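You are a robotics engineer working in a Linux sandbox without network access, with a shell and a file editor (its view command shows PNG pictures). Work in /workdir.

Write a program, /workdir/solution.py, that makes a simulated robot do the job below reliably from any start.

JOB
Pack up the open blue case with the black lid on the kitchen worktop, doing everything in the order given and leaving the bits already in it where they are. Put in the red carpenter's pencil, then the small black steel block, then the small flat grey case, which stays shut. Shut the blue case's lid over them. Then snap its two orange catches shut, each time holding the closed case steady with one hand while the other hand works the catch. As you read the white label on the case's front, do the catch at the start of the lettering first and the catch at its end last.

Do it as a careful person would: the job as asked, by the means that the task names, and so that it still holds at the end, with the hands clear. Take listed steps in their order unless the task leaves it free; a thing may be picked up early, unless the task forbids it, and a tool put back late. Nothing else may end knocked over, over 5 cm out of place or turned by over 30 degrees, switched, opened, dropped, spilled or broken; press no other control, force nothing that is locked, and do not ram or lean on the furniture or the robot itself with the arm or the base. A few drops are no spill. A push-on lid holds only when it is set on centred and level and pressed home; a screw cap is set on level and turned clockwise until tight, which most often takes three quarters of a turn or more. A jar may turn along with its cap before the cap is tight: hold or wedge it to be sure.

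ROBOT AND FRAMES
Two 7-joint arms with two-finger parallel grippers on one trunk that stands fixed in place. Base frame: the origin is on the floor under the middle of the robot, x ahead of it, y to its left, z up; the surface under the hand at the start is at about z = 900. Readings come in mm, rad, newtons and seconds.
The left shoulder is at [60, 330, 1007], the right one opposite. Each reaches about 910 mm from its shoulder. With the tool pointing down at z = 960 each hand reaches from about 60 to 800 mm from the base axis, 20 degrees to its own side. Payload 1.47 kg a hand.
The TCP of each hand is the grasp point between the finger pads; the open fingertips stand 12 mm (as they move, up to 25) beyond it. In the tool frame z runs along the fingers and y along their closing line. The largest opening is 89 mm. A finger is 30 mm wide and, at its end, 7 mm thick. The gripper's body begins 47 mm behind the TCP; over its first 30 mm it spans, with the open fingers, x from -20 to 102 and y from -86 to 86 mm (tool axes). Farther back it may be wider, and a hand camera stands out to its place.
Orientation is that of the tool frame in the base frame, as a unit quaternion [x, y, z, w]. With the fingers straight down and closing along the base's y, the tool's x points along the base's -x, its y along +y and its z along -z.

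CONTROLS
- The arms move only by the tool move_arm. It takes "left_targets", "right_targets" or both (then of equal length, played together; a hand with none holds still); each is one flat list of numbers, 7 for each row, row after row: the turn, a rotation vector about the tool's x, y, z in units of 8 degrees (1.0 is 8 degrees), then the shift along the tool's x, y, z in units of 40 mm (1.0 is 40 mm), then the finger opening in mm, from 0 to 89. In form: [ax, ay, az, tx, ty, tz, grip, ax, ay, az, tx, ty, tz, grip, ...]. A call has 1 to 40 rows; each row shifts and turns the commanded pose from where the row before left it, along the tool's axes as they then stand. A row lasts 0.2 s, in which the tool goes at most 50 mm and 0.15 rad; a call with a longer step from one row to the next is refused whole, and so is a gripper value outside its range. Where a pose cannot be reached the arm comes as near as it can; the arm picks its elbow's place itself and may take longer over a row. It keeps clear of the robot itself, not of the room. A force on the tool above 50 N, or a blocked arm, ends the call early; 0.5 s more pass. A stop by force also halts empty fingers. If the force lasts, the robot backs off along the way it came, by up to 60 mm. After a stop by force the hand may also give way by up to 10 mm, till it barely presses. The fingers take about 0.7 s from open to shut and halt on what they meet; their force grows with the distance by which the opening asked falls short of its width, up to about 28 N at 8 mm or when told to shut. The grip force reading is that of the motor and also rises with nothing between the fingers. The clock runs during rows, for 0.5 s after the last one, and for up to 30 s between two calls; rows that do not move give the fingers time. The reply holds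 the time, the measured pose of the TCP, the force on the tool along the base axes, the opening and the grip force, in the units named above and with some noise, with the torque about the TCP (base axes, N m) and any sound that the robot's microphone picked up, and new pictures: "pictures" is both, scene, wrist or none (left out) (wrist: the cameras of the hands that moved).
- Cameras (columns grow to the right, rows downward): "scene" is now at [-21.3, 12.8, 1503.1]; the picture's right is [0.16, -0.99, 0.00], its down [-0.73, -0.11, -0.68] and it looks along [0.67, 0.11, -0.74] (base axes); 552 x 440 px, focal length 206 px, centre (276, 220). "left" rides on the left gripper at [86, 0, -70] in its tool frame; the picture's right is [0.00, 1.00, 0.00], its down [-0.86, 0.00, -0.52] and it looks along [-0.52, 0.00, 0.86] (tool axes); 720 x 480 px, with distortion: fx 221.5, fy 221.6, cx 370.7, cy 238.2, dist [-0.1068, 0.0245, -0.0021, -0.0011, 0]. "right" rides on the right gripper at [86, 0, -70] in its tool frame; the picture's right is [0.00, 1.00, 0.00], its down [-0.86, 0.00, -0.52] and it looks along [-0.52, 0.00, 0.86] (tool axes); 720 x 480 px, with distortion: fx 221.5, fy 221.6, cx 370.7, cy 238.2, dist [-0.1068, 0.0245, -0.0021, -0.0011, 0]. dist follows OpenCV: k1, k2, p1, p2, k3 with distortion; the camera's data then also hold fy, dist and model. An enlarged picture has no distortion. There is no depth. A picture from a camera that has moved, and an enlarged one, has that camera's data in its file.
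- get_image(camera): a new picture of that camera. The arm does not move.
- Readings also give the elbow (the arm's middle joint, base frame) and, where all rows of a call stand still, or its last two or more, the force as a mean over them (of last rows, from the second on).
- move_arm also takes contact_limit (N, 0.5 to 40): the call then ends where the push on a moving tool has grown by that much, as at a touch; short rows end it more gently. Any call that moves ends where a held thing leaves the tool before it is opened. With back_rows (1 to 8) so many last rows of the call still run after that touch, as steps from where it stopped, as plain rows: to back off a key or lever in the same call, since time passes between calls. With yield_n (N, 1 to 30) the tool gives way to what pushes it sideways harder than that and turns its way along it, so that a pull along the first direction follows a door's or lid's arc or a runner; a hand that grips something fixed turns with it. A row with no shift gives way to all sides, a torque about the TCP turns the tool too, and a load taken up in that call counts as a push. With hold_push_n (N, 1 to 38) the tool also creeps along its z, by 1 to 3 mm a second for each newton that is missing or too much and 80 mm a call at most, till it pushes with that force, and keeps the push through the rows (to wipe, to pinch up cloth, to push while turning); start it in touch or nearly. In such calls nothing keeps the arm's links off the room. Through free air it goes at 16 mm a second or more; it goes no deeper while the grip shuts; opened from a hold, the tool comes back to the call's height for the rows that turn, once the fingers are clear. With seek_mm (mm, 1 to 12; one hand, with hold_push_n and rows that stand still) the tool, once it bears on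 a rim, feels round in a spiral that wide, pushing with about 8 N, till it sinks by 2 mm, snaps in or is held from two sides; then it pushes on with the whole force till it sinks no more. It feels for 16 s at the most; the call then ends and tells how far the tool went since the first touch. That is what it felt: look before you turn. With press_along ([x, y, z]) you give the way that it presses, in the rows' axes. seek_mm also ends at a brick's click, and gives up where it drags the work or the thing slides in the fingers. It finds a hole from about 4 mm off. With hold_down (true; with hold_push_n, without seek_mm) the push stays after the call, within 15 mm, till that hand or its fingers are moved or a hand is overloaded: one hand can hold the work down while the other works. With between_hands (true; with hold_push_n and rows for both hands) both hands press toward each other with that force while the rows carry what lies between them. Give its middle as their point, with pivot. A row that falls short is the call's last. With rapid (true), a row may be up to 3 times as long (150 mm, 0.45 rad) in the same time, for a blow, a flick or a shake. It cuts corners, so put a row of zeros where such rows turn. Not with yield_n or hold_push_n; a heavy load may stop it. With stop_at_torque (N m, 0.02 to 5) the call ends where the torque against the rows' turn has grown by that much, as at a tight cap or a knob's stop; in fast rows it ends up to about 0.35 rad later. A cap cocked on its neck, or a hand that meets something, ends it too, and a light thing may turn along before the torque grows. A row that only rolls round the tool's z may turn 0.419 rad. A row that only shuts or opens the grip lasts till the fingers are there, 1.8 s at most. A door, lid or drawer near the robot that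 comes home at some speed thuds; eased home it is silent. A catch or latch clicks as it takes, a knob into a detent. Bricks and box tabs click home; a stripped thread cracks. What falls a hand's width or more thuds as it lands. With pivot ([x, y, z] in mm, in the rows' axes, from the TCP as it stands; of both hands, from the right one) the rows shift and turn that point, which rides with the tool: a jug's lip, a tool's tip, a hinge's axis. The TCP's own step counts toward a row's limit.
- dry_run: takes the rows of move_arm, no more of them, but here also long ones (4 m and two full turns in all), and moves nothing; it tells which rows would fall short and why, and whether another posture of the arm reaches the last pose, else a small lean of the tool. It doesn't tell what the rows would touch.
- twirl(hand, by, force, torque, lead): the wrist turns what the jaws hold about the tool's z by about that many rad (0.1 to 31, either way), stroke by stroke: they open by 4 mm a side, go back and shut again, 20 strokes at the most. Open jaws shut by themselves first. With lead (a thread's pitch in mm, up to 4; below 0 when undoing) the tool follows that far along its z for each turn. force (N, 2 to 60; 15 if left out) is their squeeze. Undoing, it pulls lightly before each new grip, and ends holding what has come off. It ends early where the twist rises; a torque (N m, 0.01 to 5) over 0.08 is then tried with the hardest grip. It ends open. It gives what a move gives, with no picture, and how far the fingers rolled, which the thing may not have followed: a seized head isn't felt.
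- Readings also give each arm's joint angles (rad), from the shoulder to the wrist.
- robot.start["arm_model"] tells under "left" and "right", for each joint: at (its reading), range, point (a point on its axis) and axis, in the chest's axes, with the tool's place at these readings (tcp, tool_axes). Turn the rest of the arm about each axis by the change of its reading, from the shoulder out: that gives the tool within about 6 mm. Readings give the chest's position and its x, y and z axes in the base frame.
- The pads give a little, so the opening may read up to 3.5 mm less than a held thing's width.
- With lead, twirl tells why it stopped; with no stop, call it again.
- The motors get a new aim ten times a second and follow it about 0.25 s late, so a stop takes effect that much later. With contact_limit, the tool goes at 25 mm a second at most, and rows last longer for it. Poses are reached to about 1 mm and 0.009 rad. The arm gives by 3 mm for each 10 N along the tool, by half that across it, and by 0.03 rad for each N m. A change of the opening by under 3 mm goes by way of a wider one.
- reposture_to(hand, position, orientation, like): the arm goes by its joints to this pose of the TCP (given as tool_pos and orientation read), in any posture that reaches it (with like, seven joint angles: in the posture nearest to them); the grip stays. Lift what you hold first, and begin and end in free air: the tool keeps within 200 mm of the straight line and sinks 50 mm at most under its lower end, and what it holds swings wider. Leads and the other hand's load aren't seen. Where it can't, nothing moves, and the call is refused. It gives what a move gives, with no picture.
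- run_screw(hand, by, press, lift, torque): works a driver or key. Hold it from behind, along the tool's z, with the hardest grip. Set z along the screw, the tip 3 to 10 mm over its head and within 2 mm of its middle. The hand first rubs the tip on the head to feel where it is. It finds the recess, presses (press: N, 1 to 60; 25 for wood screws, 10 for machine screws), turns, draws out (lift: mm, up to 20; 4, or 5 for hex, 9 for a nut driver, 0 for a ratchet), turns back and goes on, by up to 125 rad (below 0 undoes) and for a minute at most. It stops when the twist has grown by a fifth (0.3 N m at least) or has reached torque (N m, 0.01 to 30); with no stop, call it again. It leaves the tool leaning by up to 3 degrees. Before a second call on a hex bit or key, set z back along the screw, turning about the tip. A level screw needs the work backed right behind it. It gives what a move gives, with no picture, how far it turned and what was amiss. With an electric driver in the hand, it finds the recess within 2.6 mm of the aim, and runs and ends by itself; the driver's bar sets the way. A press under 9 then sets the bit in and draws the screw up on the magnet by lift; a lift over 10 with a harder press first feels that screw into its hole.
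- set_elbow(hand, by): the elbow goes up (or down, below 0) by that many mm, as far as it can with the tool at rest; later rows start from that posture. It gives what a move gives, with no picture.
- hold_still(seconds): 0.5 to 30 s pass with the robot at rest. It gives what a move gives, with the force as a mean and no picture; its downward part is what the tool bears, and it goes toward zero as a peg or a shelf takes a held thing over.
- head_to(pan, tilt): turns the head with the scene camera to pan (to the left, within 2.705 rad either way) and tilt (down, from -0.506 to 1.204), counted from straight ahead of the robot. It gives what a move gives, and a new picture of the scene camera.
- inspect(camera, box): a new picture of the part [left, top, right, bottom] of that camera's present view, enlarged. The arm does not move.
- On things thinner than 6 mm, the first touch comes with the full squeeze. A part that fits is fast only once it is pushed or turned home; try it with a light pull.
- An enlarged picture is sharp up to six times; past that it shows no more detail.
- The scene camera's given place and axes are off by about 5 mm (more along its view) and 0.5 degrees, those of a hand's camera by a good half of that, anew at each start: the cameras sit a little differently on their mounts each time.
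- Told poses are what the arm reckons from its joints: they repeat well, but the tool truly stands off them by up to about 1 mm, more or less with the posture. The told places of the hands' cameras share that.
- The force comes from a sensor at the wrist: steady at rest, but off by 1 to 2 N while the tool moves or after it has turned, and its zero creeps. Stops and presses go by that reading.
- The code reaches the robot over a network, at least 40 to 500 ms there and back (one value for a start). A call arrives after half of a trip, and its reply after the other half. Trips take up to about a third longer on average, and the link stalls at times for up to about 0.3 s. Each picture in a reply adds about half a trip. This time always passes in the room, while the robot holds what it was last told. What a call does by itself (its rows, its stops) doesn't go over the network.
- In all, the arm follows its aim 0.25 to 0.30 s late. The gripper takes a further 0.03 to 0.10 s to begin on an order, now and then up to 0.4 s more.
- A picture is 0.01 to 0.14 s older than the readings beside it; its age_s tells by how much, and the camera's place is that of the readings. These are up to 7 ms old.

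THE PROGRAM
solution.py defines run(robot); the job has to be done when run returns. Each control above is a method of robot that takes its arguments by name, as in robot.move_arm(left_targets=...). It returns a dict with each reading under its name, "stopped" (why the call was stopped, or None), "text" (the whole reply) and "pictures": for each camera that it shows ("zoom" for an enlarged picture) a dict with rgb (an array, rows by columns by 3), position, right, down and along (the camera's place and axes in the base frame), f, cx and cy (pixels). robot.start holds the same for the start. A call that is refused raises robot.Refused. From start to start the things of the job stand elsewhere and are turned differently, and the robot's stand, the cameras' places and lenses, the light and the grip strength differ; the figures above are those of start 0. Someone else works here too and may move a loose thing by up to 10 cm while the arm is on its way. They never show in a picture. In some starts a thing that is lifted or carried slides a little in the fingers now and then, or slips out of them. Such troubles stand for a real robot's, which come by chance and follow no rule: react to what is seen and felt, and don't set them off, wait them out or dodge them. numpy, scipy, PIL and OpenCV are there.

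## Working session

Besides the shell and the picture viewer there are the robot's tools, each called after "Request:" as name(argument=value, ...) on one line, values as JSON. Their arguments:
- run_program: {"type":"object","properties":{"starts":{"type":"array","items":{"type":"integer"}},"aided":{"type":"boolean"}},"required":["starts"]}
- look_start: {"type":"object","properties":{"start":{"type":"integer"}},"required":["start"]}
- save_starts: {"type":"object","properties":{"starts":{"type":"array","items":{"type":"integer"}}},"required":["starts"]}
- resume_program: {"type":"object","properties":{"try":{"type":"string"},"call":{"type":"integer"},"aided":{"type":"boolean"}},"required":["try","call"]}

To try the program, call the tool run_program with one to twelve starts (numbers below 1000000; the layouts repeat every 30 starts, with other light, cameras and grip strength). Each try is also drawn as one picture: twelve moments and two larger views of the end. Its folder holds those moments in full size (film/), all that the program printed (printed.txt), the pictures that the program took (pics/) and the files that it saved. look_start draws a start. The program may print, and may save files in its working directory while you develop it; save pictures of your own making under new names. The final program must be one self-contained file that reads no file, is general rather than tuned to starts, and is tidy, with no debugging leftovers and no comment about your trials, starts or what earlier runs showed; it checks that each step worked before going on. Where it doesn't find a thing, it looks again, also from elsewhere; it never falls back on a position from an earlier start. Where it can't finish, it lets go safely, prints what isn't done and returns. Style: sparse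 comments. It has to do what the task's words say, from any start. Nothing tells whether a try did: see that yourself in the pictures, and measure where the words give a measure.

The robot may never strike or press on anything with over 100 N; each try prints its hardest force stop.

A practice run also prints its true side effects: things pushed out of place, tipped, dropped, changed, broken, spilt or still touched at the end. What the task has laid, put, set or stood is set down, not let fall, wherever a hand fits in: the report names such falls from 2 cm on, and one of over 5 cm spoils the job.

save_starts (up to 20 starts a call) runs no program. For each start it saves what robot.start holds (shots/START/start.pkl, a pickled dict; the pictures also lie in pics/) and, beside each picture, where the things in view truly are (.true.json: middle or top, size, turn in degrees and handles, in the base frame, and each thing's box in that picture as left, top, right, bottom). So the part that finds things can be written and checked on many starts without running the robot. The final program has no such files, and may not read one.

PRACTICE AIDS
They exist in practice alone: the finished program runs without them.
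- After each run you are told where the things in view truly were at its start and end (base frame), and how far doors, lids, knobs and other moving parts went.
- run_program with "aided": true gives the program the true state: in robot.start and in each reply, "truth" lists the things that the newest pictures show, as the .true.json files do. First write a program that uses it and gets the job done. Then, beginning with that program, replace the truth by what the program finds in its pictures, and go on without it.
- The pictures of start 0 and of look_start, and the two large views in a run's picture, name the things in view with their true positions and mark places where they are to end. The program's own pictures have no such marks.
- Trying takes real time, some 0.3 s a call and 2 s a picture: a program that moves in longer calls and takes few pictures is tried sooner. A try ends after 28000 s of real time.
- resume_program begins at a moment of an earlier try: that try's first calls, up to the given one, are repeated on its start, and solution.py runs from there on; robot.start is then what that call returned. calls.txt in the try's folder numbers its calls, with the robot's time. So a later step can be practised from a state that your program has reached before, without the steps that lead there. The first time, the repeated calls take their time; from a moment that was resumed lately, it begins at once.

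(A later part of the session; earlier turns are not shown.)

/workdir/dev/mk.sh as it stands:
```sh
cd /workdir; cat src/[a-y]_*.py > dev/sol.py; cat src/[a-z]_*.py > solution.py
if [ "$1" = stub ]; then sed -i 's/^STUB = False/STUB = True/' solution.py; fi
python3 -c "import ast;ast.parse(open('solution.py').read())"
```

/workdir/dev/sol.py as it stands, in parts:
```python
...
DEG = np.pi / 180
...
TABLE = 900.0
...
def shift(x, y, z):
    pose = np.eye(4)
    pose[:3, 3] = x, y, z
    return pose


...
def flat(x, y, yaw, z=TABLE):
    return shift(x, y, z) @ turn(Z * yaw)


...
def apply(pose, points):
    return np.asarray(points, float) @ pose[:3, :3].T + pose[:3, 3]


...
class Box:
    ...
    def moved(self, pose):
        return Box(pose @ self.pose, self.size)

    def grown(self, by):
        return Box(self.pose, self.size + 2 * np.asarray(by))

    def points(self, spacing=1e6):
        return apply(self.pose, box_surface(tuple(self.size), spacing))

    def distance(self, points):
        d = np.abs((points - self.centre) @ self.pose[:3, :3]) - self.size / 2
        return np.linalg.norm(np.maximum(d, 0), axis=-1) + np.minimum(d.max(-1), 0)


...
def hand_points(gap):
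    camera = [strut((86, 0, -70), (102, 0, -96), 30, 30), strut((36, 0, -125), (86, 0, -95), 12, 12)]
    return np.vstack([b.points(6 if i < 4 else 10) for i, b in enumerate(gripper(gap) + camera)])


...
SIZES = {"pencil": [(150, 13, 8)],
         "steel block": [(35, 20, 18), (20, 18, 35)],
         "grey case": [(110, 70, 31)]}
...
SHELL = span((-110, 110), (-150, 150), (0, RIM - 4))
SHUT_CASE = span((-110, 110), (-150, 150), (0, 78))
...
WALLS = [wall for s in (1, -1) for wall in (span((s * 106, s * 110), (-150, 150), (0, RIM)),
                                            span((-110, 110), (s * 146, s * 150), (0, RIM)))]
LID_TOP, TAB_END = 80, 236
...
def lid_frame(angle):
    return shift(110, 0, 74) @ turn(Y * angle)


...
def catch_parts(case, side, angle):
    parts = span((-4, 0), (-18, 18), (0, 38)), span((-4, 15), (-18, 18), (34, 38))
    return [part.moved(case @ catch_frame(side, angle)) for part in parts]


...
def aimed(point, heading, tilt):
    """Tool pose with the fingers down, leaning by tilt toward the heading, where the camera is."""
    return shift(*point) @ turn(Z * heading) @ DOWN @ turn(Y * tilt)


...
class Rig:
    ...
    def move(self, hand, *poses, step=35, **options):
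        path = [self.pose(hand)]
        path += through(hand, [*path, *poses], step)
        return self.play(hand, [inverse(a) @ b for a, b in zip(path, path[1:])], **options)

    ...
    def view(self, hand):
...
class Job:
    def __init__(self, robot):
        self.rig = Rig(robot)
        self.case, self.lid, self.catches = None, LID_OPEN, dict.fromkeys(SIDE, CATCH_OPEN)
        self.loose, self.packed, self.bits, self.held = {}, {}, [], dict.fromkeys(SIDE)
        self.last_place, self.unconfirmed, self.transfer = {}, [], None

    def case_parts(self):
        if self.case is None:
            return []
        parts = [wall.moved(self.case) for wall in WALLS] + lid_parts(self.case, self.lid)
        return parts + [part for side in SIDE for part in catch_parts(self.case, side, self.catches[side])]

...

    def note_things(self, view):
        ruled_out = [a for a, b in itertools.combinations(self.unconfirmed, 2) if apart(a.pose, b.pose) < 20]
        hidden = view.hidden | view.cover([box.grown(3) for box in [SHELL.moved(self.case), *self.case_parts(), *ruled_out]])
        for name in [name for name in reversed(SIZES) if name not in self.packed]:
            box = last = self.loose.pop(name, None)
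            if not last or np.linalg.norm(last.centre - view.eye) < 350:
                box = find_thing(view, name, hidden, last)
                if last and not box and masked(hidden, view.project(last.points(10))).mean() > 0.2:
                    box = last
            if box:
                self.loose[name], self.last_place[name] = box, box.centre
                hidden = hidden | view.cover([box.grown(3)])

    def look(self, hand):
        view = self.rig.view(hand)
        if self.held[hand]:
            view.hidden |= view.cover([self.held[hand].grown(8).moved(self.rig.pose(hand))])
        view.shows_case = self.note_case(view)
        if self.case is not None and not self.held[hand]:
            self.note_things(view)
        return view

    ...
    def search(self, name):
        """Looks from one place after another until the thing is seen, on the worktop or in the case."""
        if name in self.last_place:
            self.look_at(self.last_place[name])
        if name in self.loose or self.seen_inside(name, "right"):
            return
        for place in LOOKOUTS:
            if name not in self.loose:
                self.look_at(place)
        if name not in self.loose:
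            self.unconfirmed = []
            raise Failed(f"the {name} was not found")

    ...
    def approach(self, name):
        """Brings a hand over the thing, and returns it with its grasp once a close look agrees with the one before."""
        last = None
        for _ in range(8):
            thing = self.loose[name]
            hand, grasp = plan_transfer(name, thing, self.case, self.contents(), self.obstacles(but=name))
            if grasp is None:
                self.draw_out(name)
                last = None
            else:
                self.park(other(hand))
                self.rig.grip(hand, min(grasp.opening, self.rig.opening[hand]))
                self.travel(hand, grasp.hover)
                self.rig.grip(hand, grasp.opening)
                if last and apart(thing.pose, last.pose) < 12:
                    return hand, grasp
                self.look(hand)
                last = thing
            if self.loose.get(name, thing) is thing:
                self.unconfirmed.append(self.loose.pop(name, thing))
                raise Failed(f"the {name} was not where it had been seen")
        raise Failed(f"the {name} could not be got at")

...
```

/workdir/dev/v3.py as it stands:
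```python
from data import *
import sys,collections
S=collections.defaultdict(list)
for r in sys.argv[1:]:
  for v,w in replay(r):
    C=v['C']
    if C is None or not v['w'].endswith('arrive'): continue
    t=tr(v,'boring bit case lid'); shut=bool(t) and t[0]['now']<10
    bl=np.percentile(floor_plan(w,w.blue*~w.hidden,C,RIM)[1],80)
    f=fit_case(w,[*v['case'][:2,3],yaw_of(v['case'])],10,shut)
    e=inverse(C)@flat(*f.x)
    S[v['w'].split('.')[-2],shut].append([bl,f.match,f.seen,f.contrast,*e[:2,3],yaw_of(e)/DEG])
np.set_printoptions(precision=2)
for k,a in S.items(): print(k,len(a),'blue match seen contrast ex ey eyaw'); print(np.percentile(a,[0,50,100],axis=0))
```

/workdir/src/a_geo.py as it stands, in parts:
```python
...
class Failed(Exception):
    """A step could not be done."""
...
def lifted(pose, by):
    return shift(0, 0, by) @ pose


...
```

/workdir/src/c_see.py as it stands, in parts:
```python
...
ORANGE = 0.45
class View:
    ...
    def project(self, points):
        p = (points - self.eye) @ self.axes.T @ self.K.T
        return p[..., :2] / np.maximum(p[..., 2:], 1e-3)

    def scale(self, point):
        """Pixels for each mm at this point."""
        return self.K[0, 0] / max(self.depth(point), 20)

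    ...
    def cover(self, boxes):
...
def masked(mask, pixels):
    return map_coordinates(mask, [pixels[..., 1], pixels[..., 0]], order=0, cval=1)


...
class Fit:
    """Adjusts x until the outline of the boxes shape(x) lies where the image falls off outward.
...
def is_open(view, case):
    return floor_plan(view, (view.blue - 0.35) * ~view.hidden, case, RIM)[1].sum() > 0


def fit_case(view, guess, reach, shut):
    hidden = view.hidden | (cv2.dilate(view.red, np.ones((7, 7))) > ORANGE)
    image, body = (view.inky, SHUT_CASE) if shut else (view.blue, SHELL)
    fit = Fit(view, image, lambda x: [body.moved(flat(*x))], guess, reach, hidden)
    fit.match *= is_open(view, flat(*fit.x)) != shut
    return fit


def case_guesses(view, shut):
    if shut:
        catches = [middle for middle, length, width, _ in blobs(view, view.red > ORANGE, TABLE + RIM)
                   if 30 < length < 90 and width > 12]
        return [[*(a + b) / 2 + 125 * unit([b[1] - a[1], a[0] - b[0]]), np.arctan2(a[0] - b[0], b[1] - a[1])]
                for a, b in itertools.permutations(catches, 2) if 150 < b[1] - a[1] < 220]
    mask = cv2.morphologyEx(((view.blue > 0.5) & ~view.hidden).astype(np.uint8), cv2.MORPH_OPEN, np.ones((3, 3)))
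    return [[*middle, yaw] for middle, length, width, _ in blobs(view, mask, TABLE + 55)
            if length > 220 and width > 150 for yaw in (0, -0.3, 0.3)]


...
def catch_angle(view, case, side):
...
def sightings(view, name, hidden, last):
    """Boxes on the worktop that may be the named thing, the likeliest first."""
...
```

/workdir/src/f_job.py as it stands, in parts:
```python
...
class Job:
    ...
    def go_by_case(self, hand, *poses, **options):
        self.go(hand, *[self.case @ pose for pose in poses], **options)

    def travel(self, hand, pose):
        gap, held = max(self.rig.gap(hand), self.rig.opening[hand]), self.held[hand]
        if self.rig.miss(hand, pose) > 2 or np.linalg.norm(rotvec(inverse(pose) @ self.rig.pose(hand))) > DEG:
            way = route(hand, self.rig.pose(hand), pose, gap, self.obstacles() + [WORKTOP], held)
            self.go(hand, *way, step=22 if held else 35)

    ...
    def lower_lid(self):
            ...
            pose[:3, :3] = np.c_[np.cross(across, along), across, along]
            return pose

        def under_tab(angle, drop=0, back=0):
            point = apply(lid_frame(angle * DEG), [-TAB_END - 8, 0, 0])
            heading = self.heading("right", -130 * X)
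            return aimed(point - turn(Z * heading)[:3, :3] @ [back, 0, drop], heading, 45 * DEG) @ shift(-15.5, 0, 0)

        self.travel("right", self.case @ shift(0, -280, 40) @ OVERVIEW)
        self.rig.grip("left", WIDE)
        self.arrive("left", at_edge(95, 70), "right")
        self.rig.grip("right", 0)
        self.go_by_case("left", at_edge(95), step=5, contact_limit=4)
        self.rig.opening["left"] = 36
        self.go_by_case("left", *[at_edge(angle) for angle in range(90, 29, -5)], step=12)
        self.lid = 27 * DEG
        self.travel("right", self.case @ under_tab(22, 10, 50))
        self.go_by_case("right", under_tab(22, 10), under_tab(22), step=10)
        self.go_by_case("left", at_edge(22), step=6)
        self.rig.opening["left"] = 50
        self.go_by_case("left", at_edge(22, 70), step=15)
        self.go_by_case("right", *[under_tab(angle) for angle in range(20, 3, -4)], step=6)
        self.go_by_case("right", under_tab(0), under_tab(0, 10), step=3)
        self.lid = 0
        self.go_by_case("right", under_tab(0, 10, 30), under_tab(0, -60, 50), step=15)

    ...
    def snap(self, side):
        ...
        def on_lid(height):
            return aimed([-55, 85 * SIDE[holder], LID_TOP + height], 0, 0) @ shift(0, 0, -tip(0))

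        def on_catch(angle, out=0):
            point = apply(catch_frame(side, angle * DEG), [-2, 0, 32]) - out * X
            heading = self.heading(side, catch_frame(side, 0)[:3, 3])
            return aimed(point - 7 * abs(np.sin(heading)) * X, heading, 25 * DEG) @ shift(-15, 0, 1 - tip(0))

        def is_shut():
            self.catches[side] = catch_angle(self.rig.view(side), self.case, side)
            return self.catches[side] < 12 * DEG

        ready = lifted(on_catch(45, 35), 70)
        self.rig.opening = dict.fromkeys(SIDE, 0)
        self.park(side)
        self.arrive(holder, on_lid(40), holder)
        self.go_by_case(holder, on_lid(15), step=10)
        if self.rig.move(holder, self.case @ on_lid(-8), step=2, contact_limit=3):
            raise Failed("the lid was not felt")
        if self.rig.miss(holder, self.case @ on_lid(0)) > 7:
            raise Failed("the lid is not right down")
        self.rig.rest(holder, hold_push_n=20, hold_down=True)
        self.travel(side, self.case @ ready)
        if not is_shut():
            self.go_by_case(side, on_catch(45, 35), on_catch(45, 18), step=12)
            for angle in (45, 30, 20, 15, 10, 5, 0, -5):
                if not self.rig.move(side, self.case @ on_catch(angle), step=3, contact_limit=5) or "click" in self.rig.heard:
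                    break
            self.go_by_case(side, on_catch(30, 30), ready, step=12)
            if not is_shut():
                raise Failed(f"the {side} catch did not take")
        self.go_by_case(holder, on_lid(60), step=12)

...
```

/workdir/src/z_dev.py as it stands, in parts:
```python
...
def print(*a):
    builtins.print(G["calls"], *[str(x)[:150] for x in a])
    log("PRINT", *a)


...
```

View /workdir/dev/m.png

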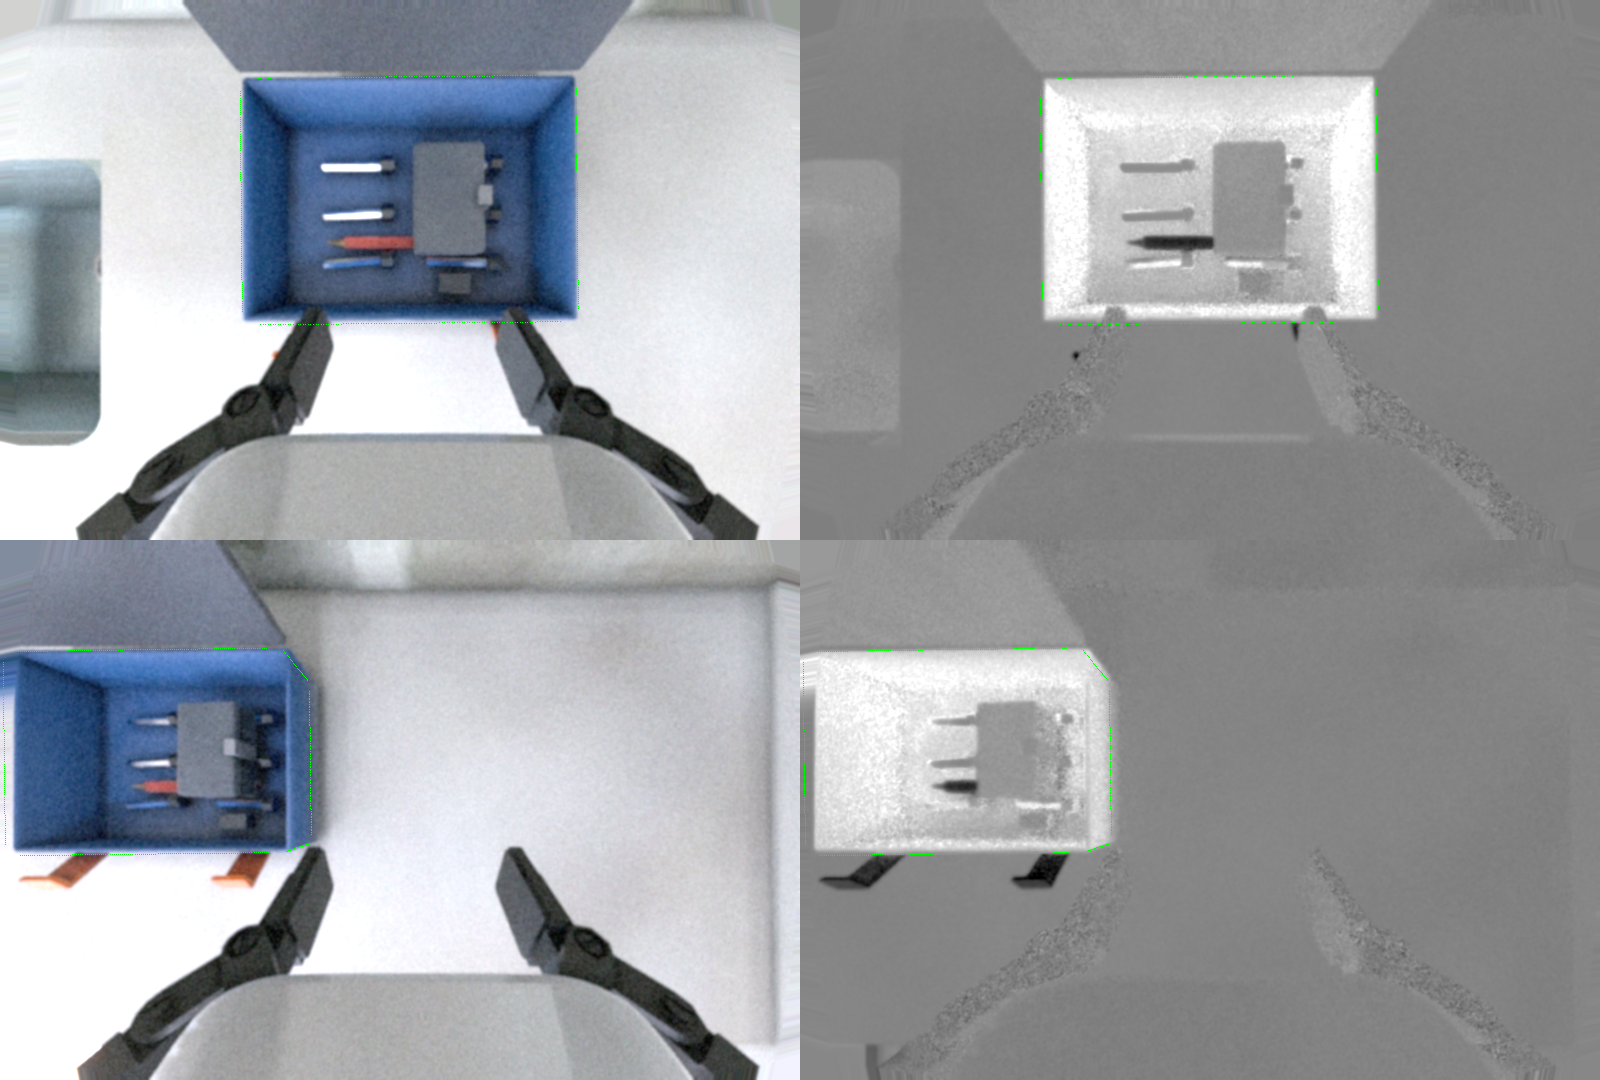

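```bash
cd /workdir && python3 - <<'E'
def cut(a,b,new):
    global s
    i=s.index(a);j=s.index(b,i)
    s=s[:i]+new+s[j:]
p='src/c_see.py';s=open(p).read()
cut('def fit_case(','def case_guesses','''def fit_case(view, guess, reach, shut):
    """Fits x, y and yaw; the height is left free as well, to take up the camera's error of scale."""
    hidden = view.hidden | (cv2.dilate(view.red, np.ones((7, 7))) > ORANGE)
    image, body = (view.inky, SHUT_CASE) if shut else (view.blue, SHELL)
    fit = Fit(view, image, lambda x: [body.moved(flat(*x))], [*guess, TABLE], reach, hidden)
    *fit.x, height = fit.x
    fit.match *= abs(height - TABLE) < 20 and is_open(view, flat(*fit.x)) != shut
    return fit


''')
open(p,'w').write(s)

p='src/f_job.py';s=open(p).read()
s=s.replace("self.last_place, self.unconfirmed, self.transfer = {}, [], None","self.last_place, self.glimpses, self.transfer = {}, {name: [] for name in SIZES}, None")
cut('    def note_things(','    def look(','''    def is_credible(self, name, box, view):
        """Whether a sighting lies near where the thing last was, or agrees with one made from elsewhere."""
        return name in self.last_place and np.linalg.norm((box.centre - self.last_place[name])[:2]) < 150 or any(
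            np.linalg.norm(place - box.centre) < 14 and np.linalg.norm(eye - view.eye) > 100
            for eye, place in self.glimpses[name])

    def note_things(self, view):
        hidden = view.hidden | view.cover([box.grown(3) for box in [SHELL.moved(self.case), *self.case_parts()]])
        for name in [name for name in reversed(SIZES) if name not in self.packed]:
            box = last = self.loose.pop(name, None)
            if not last or np.linalg.norm(last.centre - view.eye) < 350:
                found = sightings(view, name, hidden, last)
                box = next((box for box in found if self.is_credible(name, box, view)), None)
                self.glimpses[name] += [(view.eye, box.centre) for box in found]
                if last and not box and masked(hidden, view.project(last.points(10))).mean() > 0.2:
                    box = last
            if box:
                self.loose[name], self.last_place[name] = box, box.centre
                hidden = hidden | view.cover([box.grown(3)])

''')
s=s.replace('''            self.unconfirmed = []
''','').replace("self.unconfirmed.append(self.loose.pop(name, thing))","self.loose.pop(name, None)")
open(p,'w').write(s)
E
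sh dev/mk.sh; cd dev; python3 v3.py ../runs/011_*; python3 - <<'E'
from sol import *
I=flat(0,0,0,0)
ob=catch_parts(I,'left',.78)+catch_parts(I,'right',.78)
def cl(P,ob): return min(b.distance(apply(P,hand_points(0))).min() for b in ob)
for v in (0,12):
 for tilt in (35,45):
  for h in (0,10,20,25,30,40,50):
    def ut(angle,drop=0,back=0):
        point=apply(lid_frame(angle*DEG),[-TAB_END-8,v,0])
        return aimed(point-[back,0,drop],h*DEG,tilt*DEG)@shift(-15.5,0,0)
    print(v,tilt,h,[round(cl(ut(*a),ob)) for a in ((0,0),(0,4),(0,10),(0,4,20))],round(cl(ut(0,4),WALLS)),end=' | ')
  print()
E
```

```text
('look_down', False) 35 blue match seen contrast ex ey eyaw
[[ 1.    0.93  0.89  0.61 -0.08 -2.13 -0.83]
 [ 1.09  1.    0.91  0.67  0.62  0.12 -0.12]
 [ 1.14  1.    0.93  0.75  3.22  1.9   0.15]]
('put', False) 22 blue match seen contrast ex ey eyaw
[[ 0.    0.8   0.31  0.37 -2.14 -4.89 -0.93]
 [ 0.9   1.    0.48  0.62  0.62  0.18 -0.32]
 [ 1.07  1.    0.92  0.71  2.66  4.51  0.13]]
('lower_lid', False) 5 blue match seen contrast ex ey eyaw
[[ 0.93  0.9   0.68  0.49 -0.58  1.81 -0.35]
 [ 1.    1.    0.73  0.51  1.81  3.01 -0.05]
 [ 1.11  1.    0.88  0.67  3.34  9.14  0.21]]
('look_down', True) 6 blue match seen contrast ex ey eyaw
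[[ 0.06  0.94  0.9   0.66 -0.09 -0.95 -0.43]
 [ 0.09  0.94  0.91  0.69  0.87 -0.39 -0.3 ]
 [ 0.12  0.97  0.92  0.7   2.33  1.75  0.1 ]]
('snap', True) 14 blue match seen contrast ex ey eyaw
[[ 0.03  0.84  0.46  0.64 -1.41 -2.25 -0.78]
 [ 0.09  0.9   0.51  0.68  0.52 -0.39 -0.3 ]
 [ 0.14  1.    0.57  0.75  2.36  1.79  0.28]]
0 35 0 [38, 36, 33, 49] 10 | 0 35 10 [30, 28, 25, 40] 9 | 0 35 20 [22, 20, 16, 32] 8 | 0 35 25 [18, 16, 13, 28] 8 | 0 35 30 [14, 12, 10, 24] 8 | 0 35 40 [11, 9, 4, 16] 9 | 0 35 50 [5, 2, -2, 12] 9 | 
0 45 0 [37, 35, 33, 50] 7 | 0 45 10 [28, 26, 24, 40] 6 | 0 45 20 [18, 16, 15, 31] 5 | 0 45 25 [14, 12, 10, 26] 5 | 0 45 30 [11, 9, 7, 21] 5 | 0 45 40 [5, 2, 1, 12] 6 | 0 45 50 [-2, 1, -2, 7] 7 | 
12 35 0 [32, 30, 26, 43] 10 | 12 35 10 [38, 37, 34, 46] 9 | 12 35 20 [30, 28, 26, 39] 8 | 12 35 25 [27, 25, 23, 35] 8 | 12 35 30 [24, 22, 19, 30] 8 | 12 35 40 [18, 16, 13, 25] 9 | 12 35 50 [11, 10, 7, 18] 9 | 
12 45 0 [32, 29, 26, 44] 7 | 12 45 10 [37, 35, 33, 46] 6 | 12 45 20 [27, 26, 24, 37] 5 | 12 45 25 [24, 22, 19, 33] 5 | 12 45 30 [20, 18, 16, 28] 5 | 12 45 40 [12, 11, 11, 21] 6 | 12 45 50 [6, 4, 4, 13] 7 | 
```

```bash
cd /workdir && python3 - <<'E'
def cut(a,b,new):
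    global s
    i=s.index(a);j=s.index(b,i)
    s=s[:i]+new+s[j:]
p='src/f_job.py';s=open(p).read()
cut('            point = apply(lid_frame(angle * DEG), [-TAB_END','\n        self.travel("right", self.case @ shift(0, -280','''            point = apply(lid_frame(angle * DEG), [-TAB_END - 8, 10, 0]) - [back, 0, drop]
            return aimed(point, 25 * DEG, 45 * DEG) @ shift(-15.5, 0, 0)
''')
s=s.replace("under_tab(0), under_tab(0, 10)","under_tab(0), under_tab(0, 6)").replace("under_tab(0, 10, 30), under_tab(0, -60, 50)","under_tab(0, 6, 28), under_tab(0, -70, 35)")
s=s.replace("under_tab(22, 10, 50)","under_tab(22, 10, 40)")
cut('        def is_shut():','        self.rig.opening = dict','''        def is_shut(clicked):
            self.catches[side] = catch_angle(self.rig.view(side), self.case, side)
            return self.catches[side] < (27 if clicked else 12) * DEG

        ready = lifted(on_catch(70, 25), 80)
''')
cut('        if not is_shut():\n            self.go_by','        self.go_by_case(holder, on_lid(60)','''        if not is_shut(False):
            self.go_by_case(side, on_catch(70, 25), on_catch(70, 10), step=12)
            for angle in (60, 45, 30, 20, 15, 10, 5, 0, -5):
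                free = self.rig.move(side, self.case @ on_catch(angle), step=3, contact_limit=6)
                clicked = "click" in self.rig.heard
                if clicked or not free:
                    break
            self.go_by_case(side, on_catch(30, 30), ready, step=12)
            if not is_shut(clicked):
                raise Failed(f"the {side} catch did not take")
''')
open(p,'w').write(s)
E
sh dev/mk.sh; for s in 23:36:47 28:55:66 8:93:105; do IFS=: read a b c <<< $s; echo == $a; awk -v b=$b -v c=$c '$1>=b && $1<=c' runs/011_start$a/log.txt | sed 's/ | q.*//; s/stopped in row//; s/the commanded pose.*//; s/ move//; s/F \[[^]]*\]//; s/  */ /g' | grep -v PRINT| cut -c1-140; done; grep -A8 drag runs/011_start{16,28}/log.txt | sed 's/ | q.*//; s/runs.*txt//; s/stopped in row.*//; s/  */ /g' | cut -c1-140
```

```text
== 23
36 take right 85.3 2 [551.2, -108.5, 930.1] gap 20.0 
37 take right 87.3 7 [551.2, -110.1, 1034.8] gap 20.0 
37 route right [ 551.2 -110.1 1034.8] [ 501.2 -160.1 1034.8] [ 406.8 49.6 1034.9] 0.2s
38 put.arrive.travel right 89.5 28 [494.4, -146.5, 1033.9] gap 0.0 heard: thud STOP 8 (right hand): the held thing left the tool; 
39 back_off.withdraw right 91.1 5 [495.0, -146.1, 1034.3] gap 0.0 
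40 back_off.withdraw right 92.5 4 [498.5, -151.4, 1058.5] gap 0.0 
41 back_off.withdraw right 93.3 1 [498.5, -151.3, 1058.6] gap 0.0 
42 search.look_at.travel right 98.6 23 [445.3, -146.6, 1079.2] gap 0.0 
43 search.look_at right 100.2 2 [445.2, -146.3, 1079.3] gap 88.8 
44 look search.look_at right case True m0.89 s0.59 lid 95 [ 0.3 -0.9 -0.9] | ste [-1.2 -2.1 0.9] | gre [-0.3 4.8 -0.5] 2.6s
44 plan steel block [ 533.4 -126.6 909. ] 130 right (0, 0, 0, 22, 2) 9.8 3.1 2.4
45 approach right 104.4 2 [445.2, -146.3, 1079.3] gap 41.5 
46 approach.travel right 109.8 24 [534.1, -126.0, 998.2] gap 41.5 
47 look approach right case False m0.00 s0.32 lid 95 [ 0.3 -0.9 -0.9] | ste [-0.2 0.3 -0.2] | gre [ 0.4 -0.4 2.5] 2.4s
47 plan steel block [ 530.9 -127.4 909. ] 129 right (3, 0, 0, 22, 2) 13.4 6.7 3.0
47 route right [ 534.1 -126. 998.2] [ 534.1 -226. 998.2] [ 530.9 -127.4 996.4] 0.9s
== 28
55 take right 140.4 2 [548.3, -505.4, 927.3] gap 19.9 
56 take right 142.7 7 [548.0, -504.9, 1031.9] gap 19.9 
57 put.arrive.travel right 146.0 18 [615.4, -298.4, 1032.7] gap 0.0 heard: thud STOP 12 (right hand): the held thing left the tool; 
58 back_off.withdraw right 147.9 5 [614.9, -302.5, 1032.9] gap 0.0 
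59 back_off.withdraw right 149.6 4 [614.9, -302.4, 1056.7] gap 0.0 
60 back_off.withdraw right 150.7 1 [614.9, -302.4, 1057.2] gap 0.0 
60 route right [ 614.9 -302.4 1057.2] [ 614.9 -302.4 1057.2] [ 564.9 -302.5 1080. ] 0.1s
61 search.look_at.travel right 154.1 12 [565.1, -302.1, 1080.0] gap 0.0 
62 search.look_at right 156.0 2 [565.1, -302.2, 1080.5] gap 88.8 
63 look search.look_at right case True m1.00 s0.87 lid 95 [-0.9 2. 0.1] | ste [-0.8 0.1 3.7] | gre [-1.1 -0.4 0.3] 1.4s
63 plan steel block [ 589.6 -381.6 909. ] 44 right (3, 0, 0, 22, 2) 30.5 7.6 3.0
64 approach right 159.6 2 [565.1, -302.2, 1080.5] gap 56.9 
65 approach.travel right 162.6 10 [589.8, -382.3, 996.9] gap 56.9 
66 look approach right case True m0.80 s0.55 lid 95 [-0.9 2. 0.1] | ste [ 0. -0.1 -0.8] 1.5s
66 plan steel block [ 589. -381.9 909. ] 39 right (1, 0, 0, 22, 2) 18.9 7.6 3.0
== 8
93 take right 210.2 2 [336.4, -224.1, 928.5] gap 34.7 
94 take right 212.4 7 [336.3, -223.5, 1032.9] gap 34.7 
94 route right [ 336.3 -223.5 1032.9] [ 336.3 -123.5 1032.9] [ 509.7 12.2 1033.1] 0.1s
95 put.arrive.travel right 216.6 16 [493.3, -1.5, 1032.7] gap 0.0 STOP 16 (right hand): the held thing left the tool; 
96 back_off.withdraw right 218.3 5 [492.8, -1.8, 1033.7] gap 0.0 
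97 back_off.withdraw right 219.8 4 [492.5, -5.2, 1058.8] gap 0.0 
98 back_off.withdraw right 220.8 1 [492.3, -5.1, 1058.3] gap 0.0 
99 search.look_at.travel right 224.8 16 [442.8, -2.0, 1079.9] gap 0.0 
100 search.look_at right 226.6 2 [443.0, -2.0, 1080.3] gap 88.8 
101 look search.look_at right case True m0.96 s0.85 lid 95 [ 0.5 1.1 -0.6] 1.3s
102 search.seen_inside.look_down.travel right 229.7 3 [414.2, -99.9, 1059.7] gap 88.8 
103 look search.seen_inside.look_down.arrive right case True m1.00 s0.91 lid 95 [ 0.6 1.5 -0.4] 0.6s
103 inside steel block 0.75 [-81.8 -55.9 14. ]
103 plan grey case [ 530.3 -373.4 915.5] 78 right (0, 0, 0, 19, 12) 26.9 0.3 0.0
104 approach.travel right 234.7 16 [531.0, -373.2, 1001.3] gap 88.8 
105 look approach right case False m0.00 s0.44 lid 95 [ 0.6 1.5 -0.4] | gre [2.4 5.2 0.1] 1.0s
105 plan grey case [ 533.7 -377.8 915.5] 78 right (0, 0, 0, 19, 12) 29.6 0.3 0.0
:10 drag left [647.6 287.5 932.2] [ 0. -0. -100.] [35. 60.6 0. ]
-11 move approach.draw_out left 32.6 2 [598.0, 288.4, 1080.2] F [0.0, 0.2, -0.6] gap 0.0 
-12 move approach.draw_out.travel left 36.9 17 [647.7, 286.6, 1012.6] F [-0.1, 0.2, -0.2] gap 0.0 
-13 move approach.draw_out left 40.7 15 [647.6, 288.5, 940.1] F [0.2, 0.0, 0.2] gap 0.0 
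-14 move approach.draw_out left 43.0 7 [647.9, 287.6, 932.0] F [0.1, -0.1, 0.4] gap 0.0 STOP 
-15 move approach.draw_out left 44.8 5 [648.5, 287.8, 932.0] F [-1.1, 0.4, 6.4] gap 0.0 
-16 move approach.draw_out left 48.7 14 [682.8, 346.6, 931.7] F [-1.7, -1.8, 7.1] gap 0.0 
-17 move approach.draw_out left 50.8 6 [682.3, 347.9, 1007.4] F [0.0, -0.1, -0.2] gap 0.0 
-18 move approach.draw_out.look_at.travel left 55.1 17 [632.4, 347.9, 1081.2] F [0.0, 0.2, -0.4] gap 0.0 
--
:17 drag left [798.9 79.1 935.2] [ 29.4 -50.9 -80.9] [-86.6 50. 0. ]
-18 move approach.draw_out left 49.8 2 [602.8, 79.6, 1079.5] F [-0.2, 0.1, -1.3] gap 0.0 
-19 move approach.draw_out.travel left 53.4 13 [799.1, 76.4, 1015.3] F [-0.4, -0.3, -0.8] gap 0.0 
-20 move approach.draw_out left 57.2 15 [799.6, 81.4, 943.2] F [-0.1, -0.1, 0.0] gap 0.0 
-21 move approach.draw_out left 59.6 8 [799.3, 80.2, 936.2] F [0.0, 0.0, 0.7] gap 0.0 STOP 
-22 move approach.draw_out left 61.5 5 [801.4, 77.8, 936.3] F [-0.7, 1.5, 5.4] gap 0.0 
-23 move approach.draw_out left 66.6 21 [721.0, 118.9, 936.0] F [3.6, -2.1, 14.3] gap 0.0 
-24 move approach.draw_out left 68.7 6 [719.4, 120.4, 1003.4] F [0.4, 0.2, 0.0] gap 0.0 
-25 move approach.draw_out left 69.8 1 [720.3, 119.2, 1015.6] F [-0.1, 0.6, 0.0] gap 0.0 
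```

```bash
cd /workdir; ls; ls src dev runs; wc -l src/*.py; cat dev/mk.sh
```

```text
dev
pics
runs
shots
solution.py
src
start0
dev:
base.py
build.sh
data.py
e1.py
e2.py
e3.py
e4.py
f1.py
f2.py
f3.py
grid.py
kin.py
lib0.py
m.png
m2.png
mk.sh
mont.py
ov.py
rows.pkl
sc0.png
sc1.png
sc2.png
show.py
sim.py
sol.py
t1.py
t2.py
t3.py
t4.py
tab.py
top.py
truth.py
v1.py
v2.py
v3.py
v4.py
v5.py
v6.py
v7.py
w1.py

runs:
002_start1
004_start0
005_start0
006_start0
007_start0
008_start0
009_start0
010_start15
010_start16
010_start2
010_start23
010_start28
010_start9
011_start15
011_start16
011_start22
011_start23
011_start28
011_start8

src:
a_geo.py
b_things.py
c_see.py
d_plan.py
e_rig.py
f_job.py
z_dev.py
  144 src/a_geo.py
   41 src/b_things.py
  305 src/c_see.py
  260 src/d_plan.py
   54 src/e_rig.py
  390 src/f_job.py
  133 src/z_dev.py
 1327 total
cd /workdir; cat src/[a-y]_*.py > dev/sol.py; cat src/[a-z]_*.py > solution.py
if [ "$1" = stub ]; then sed -i 's/^STUB = False/STUB = True/' solution.py; fi
python3 -c "import ast;ast.parse(open('solution.py').read())"
```

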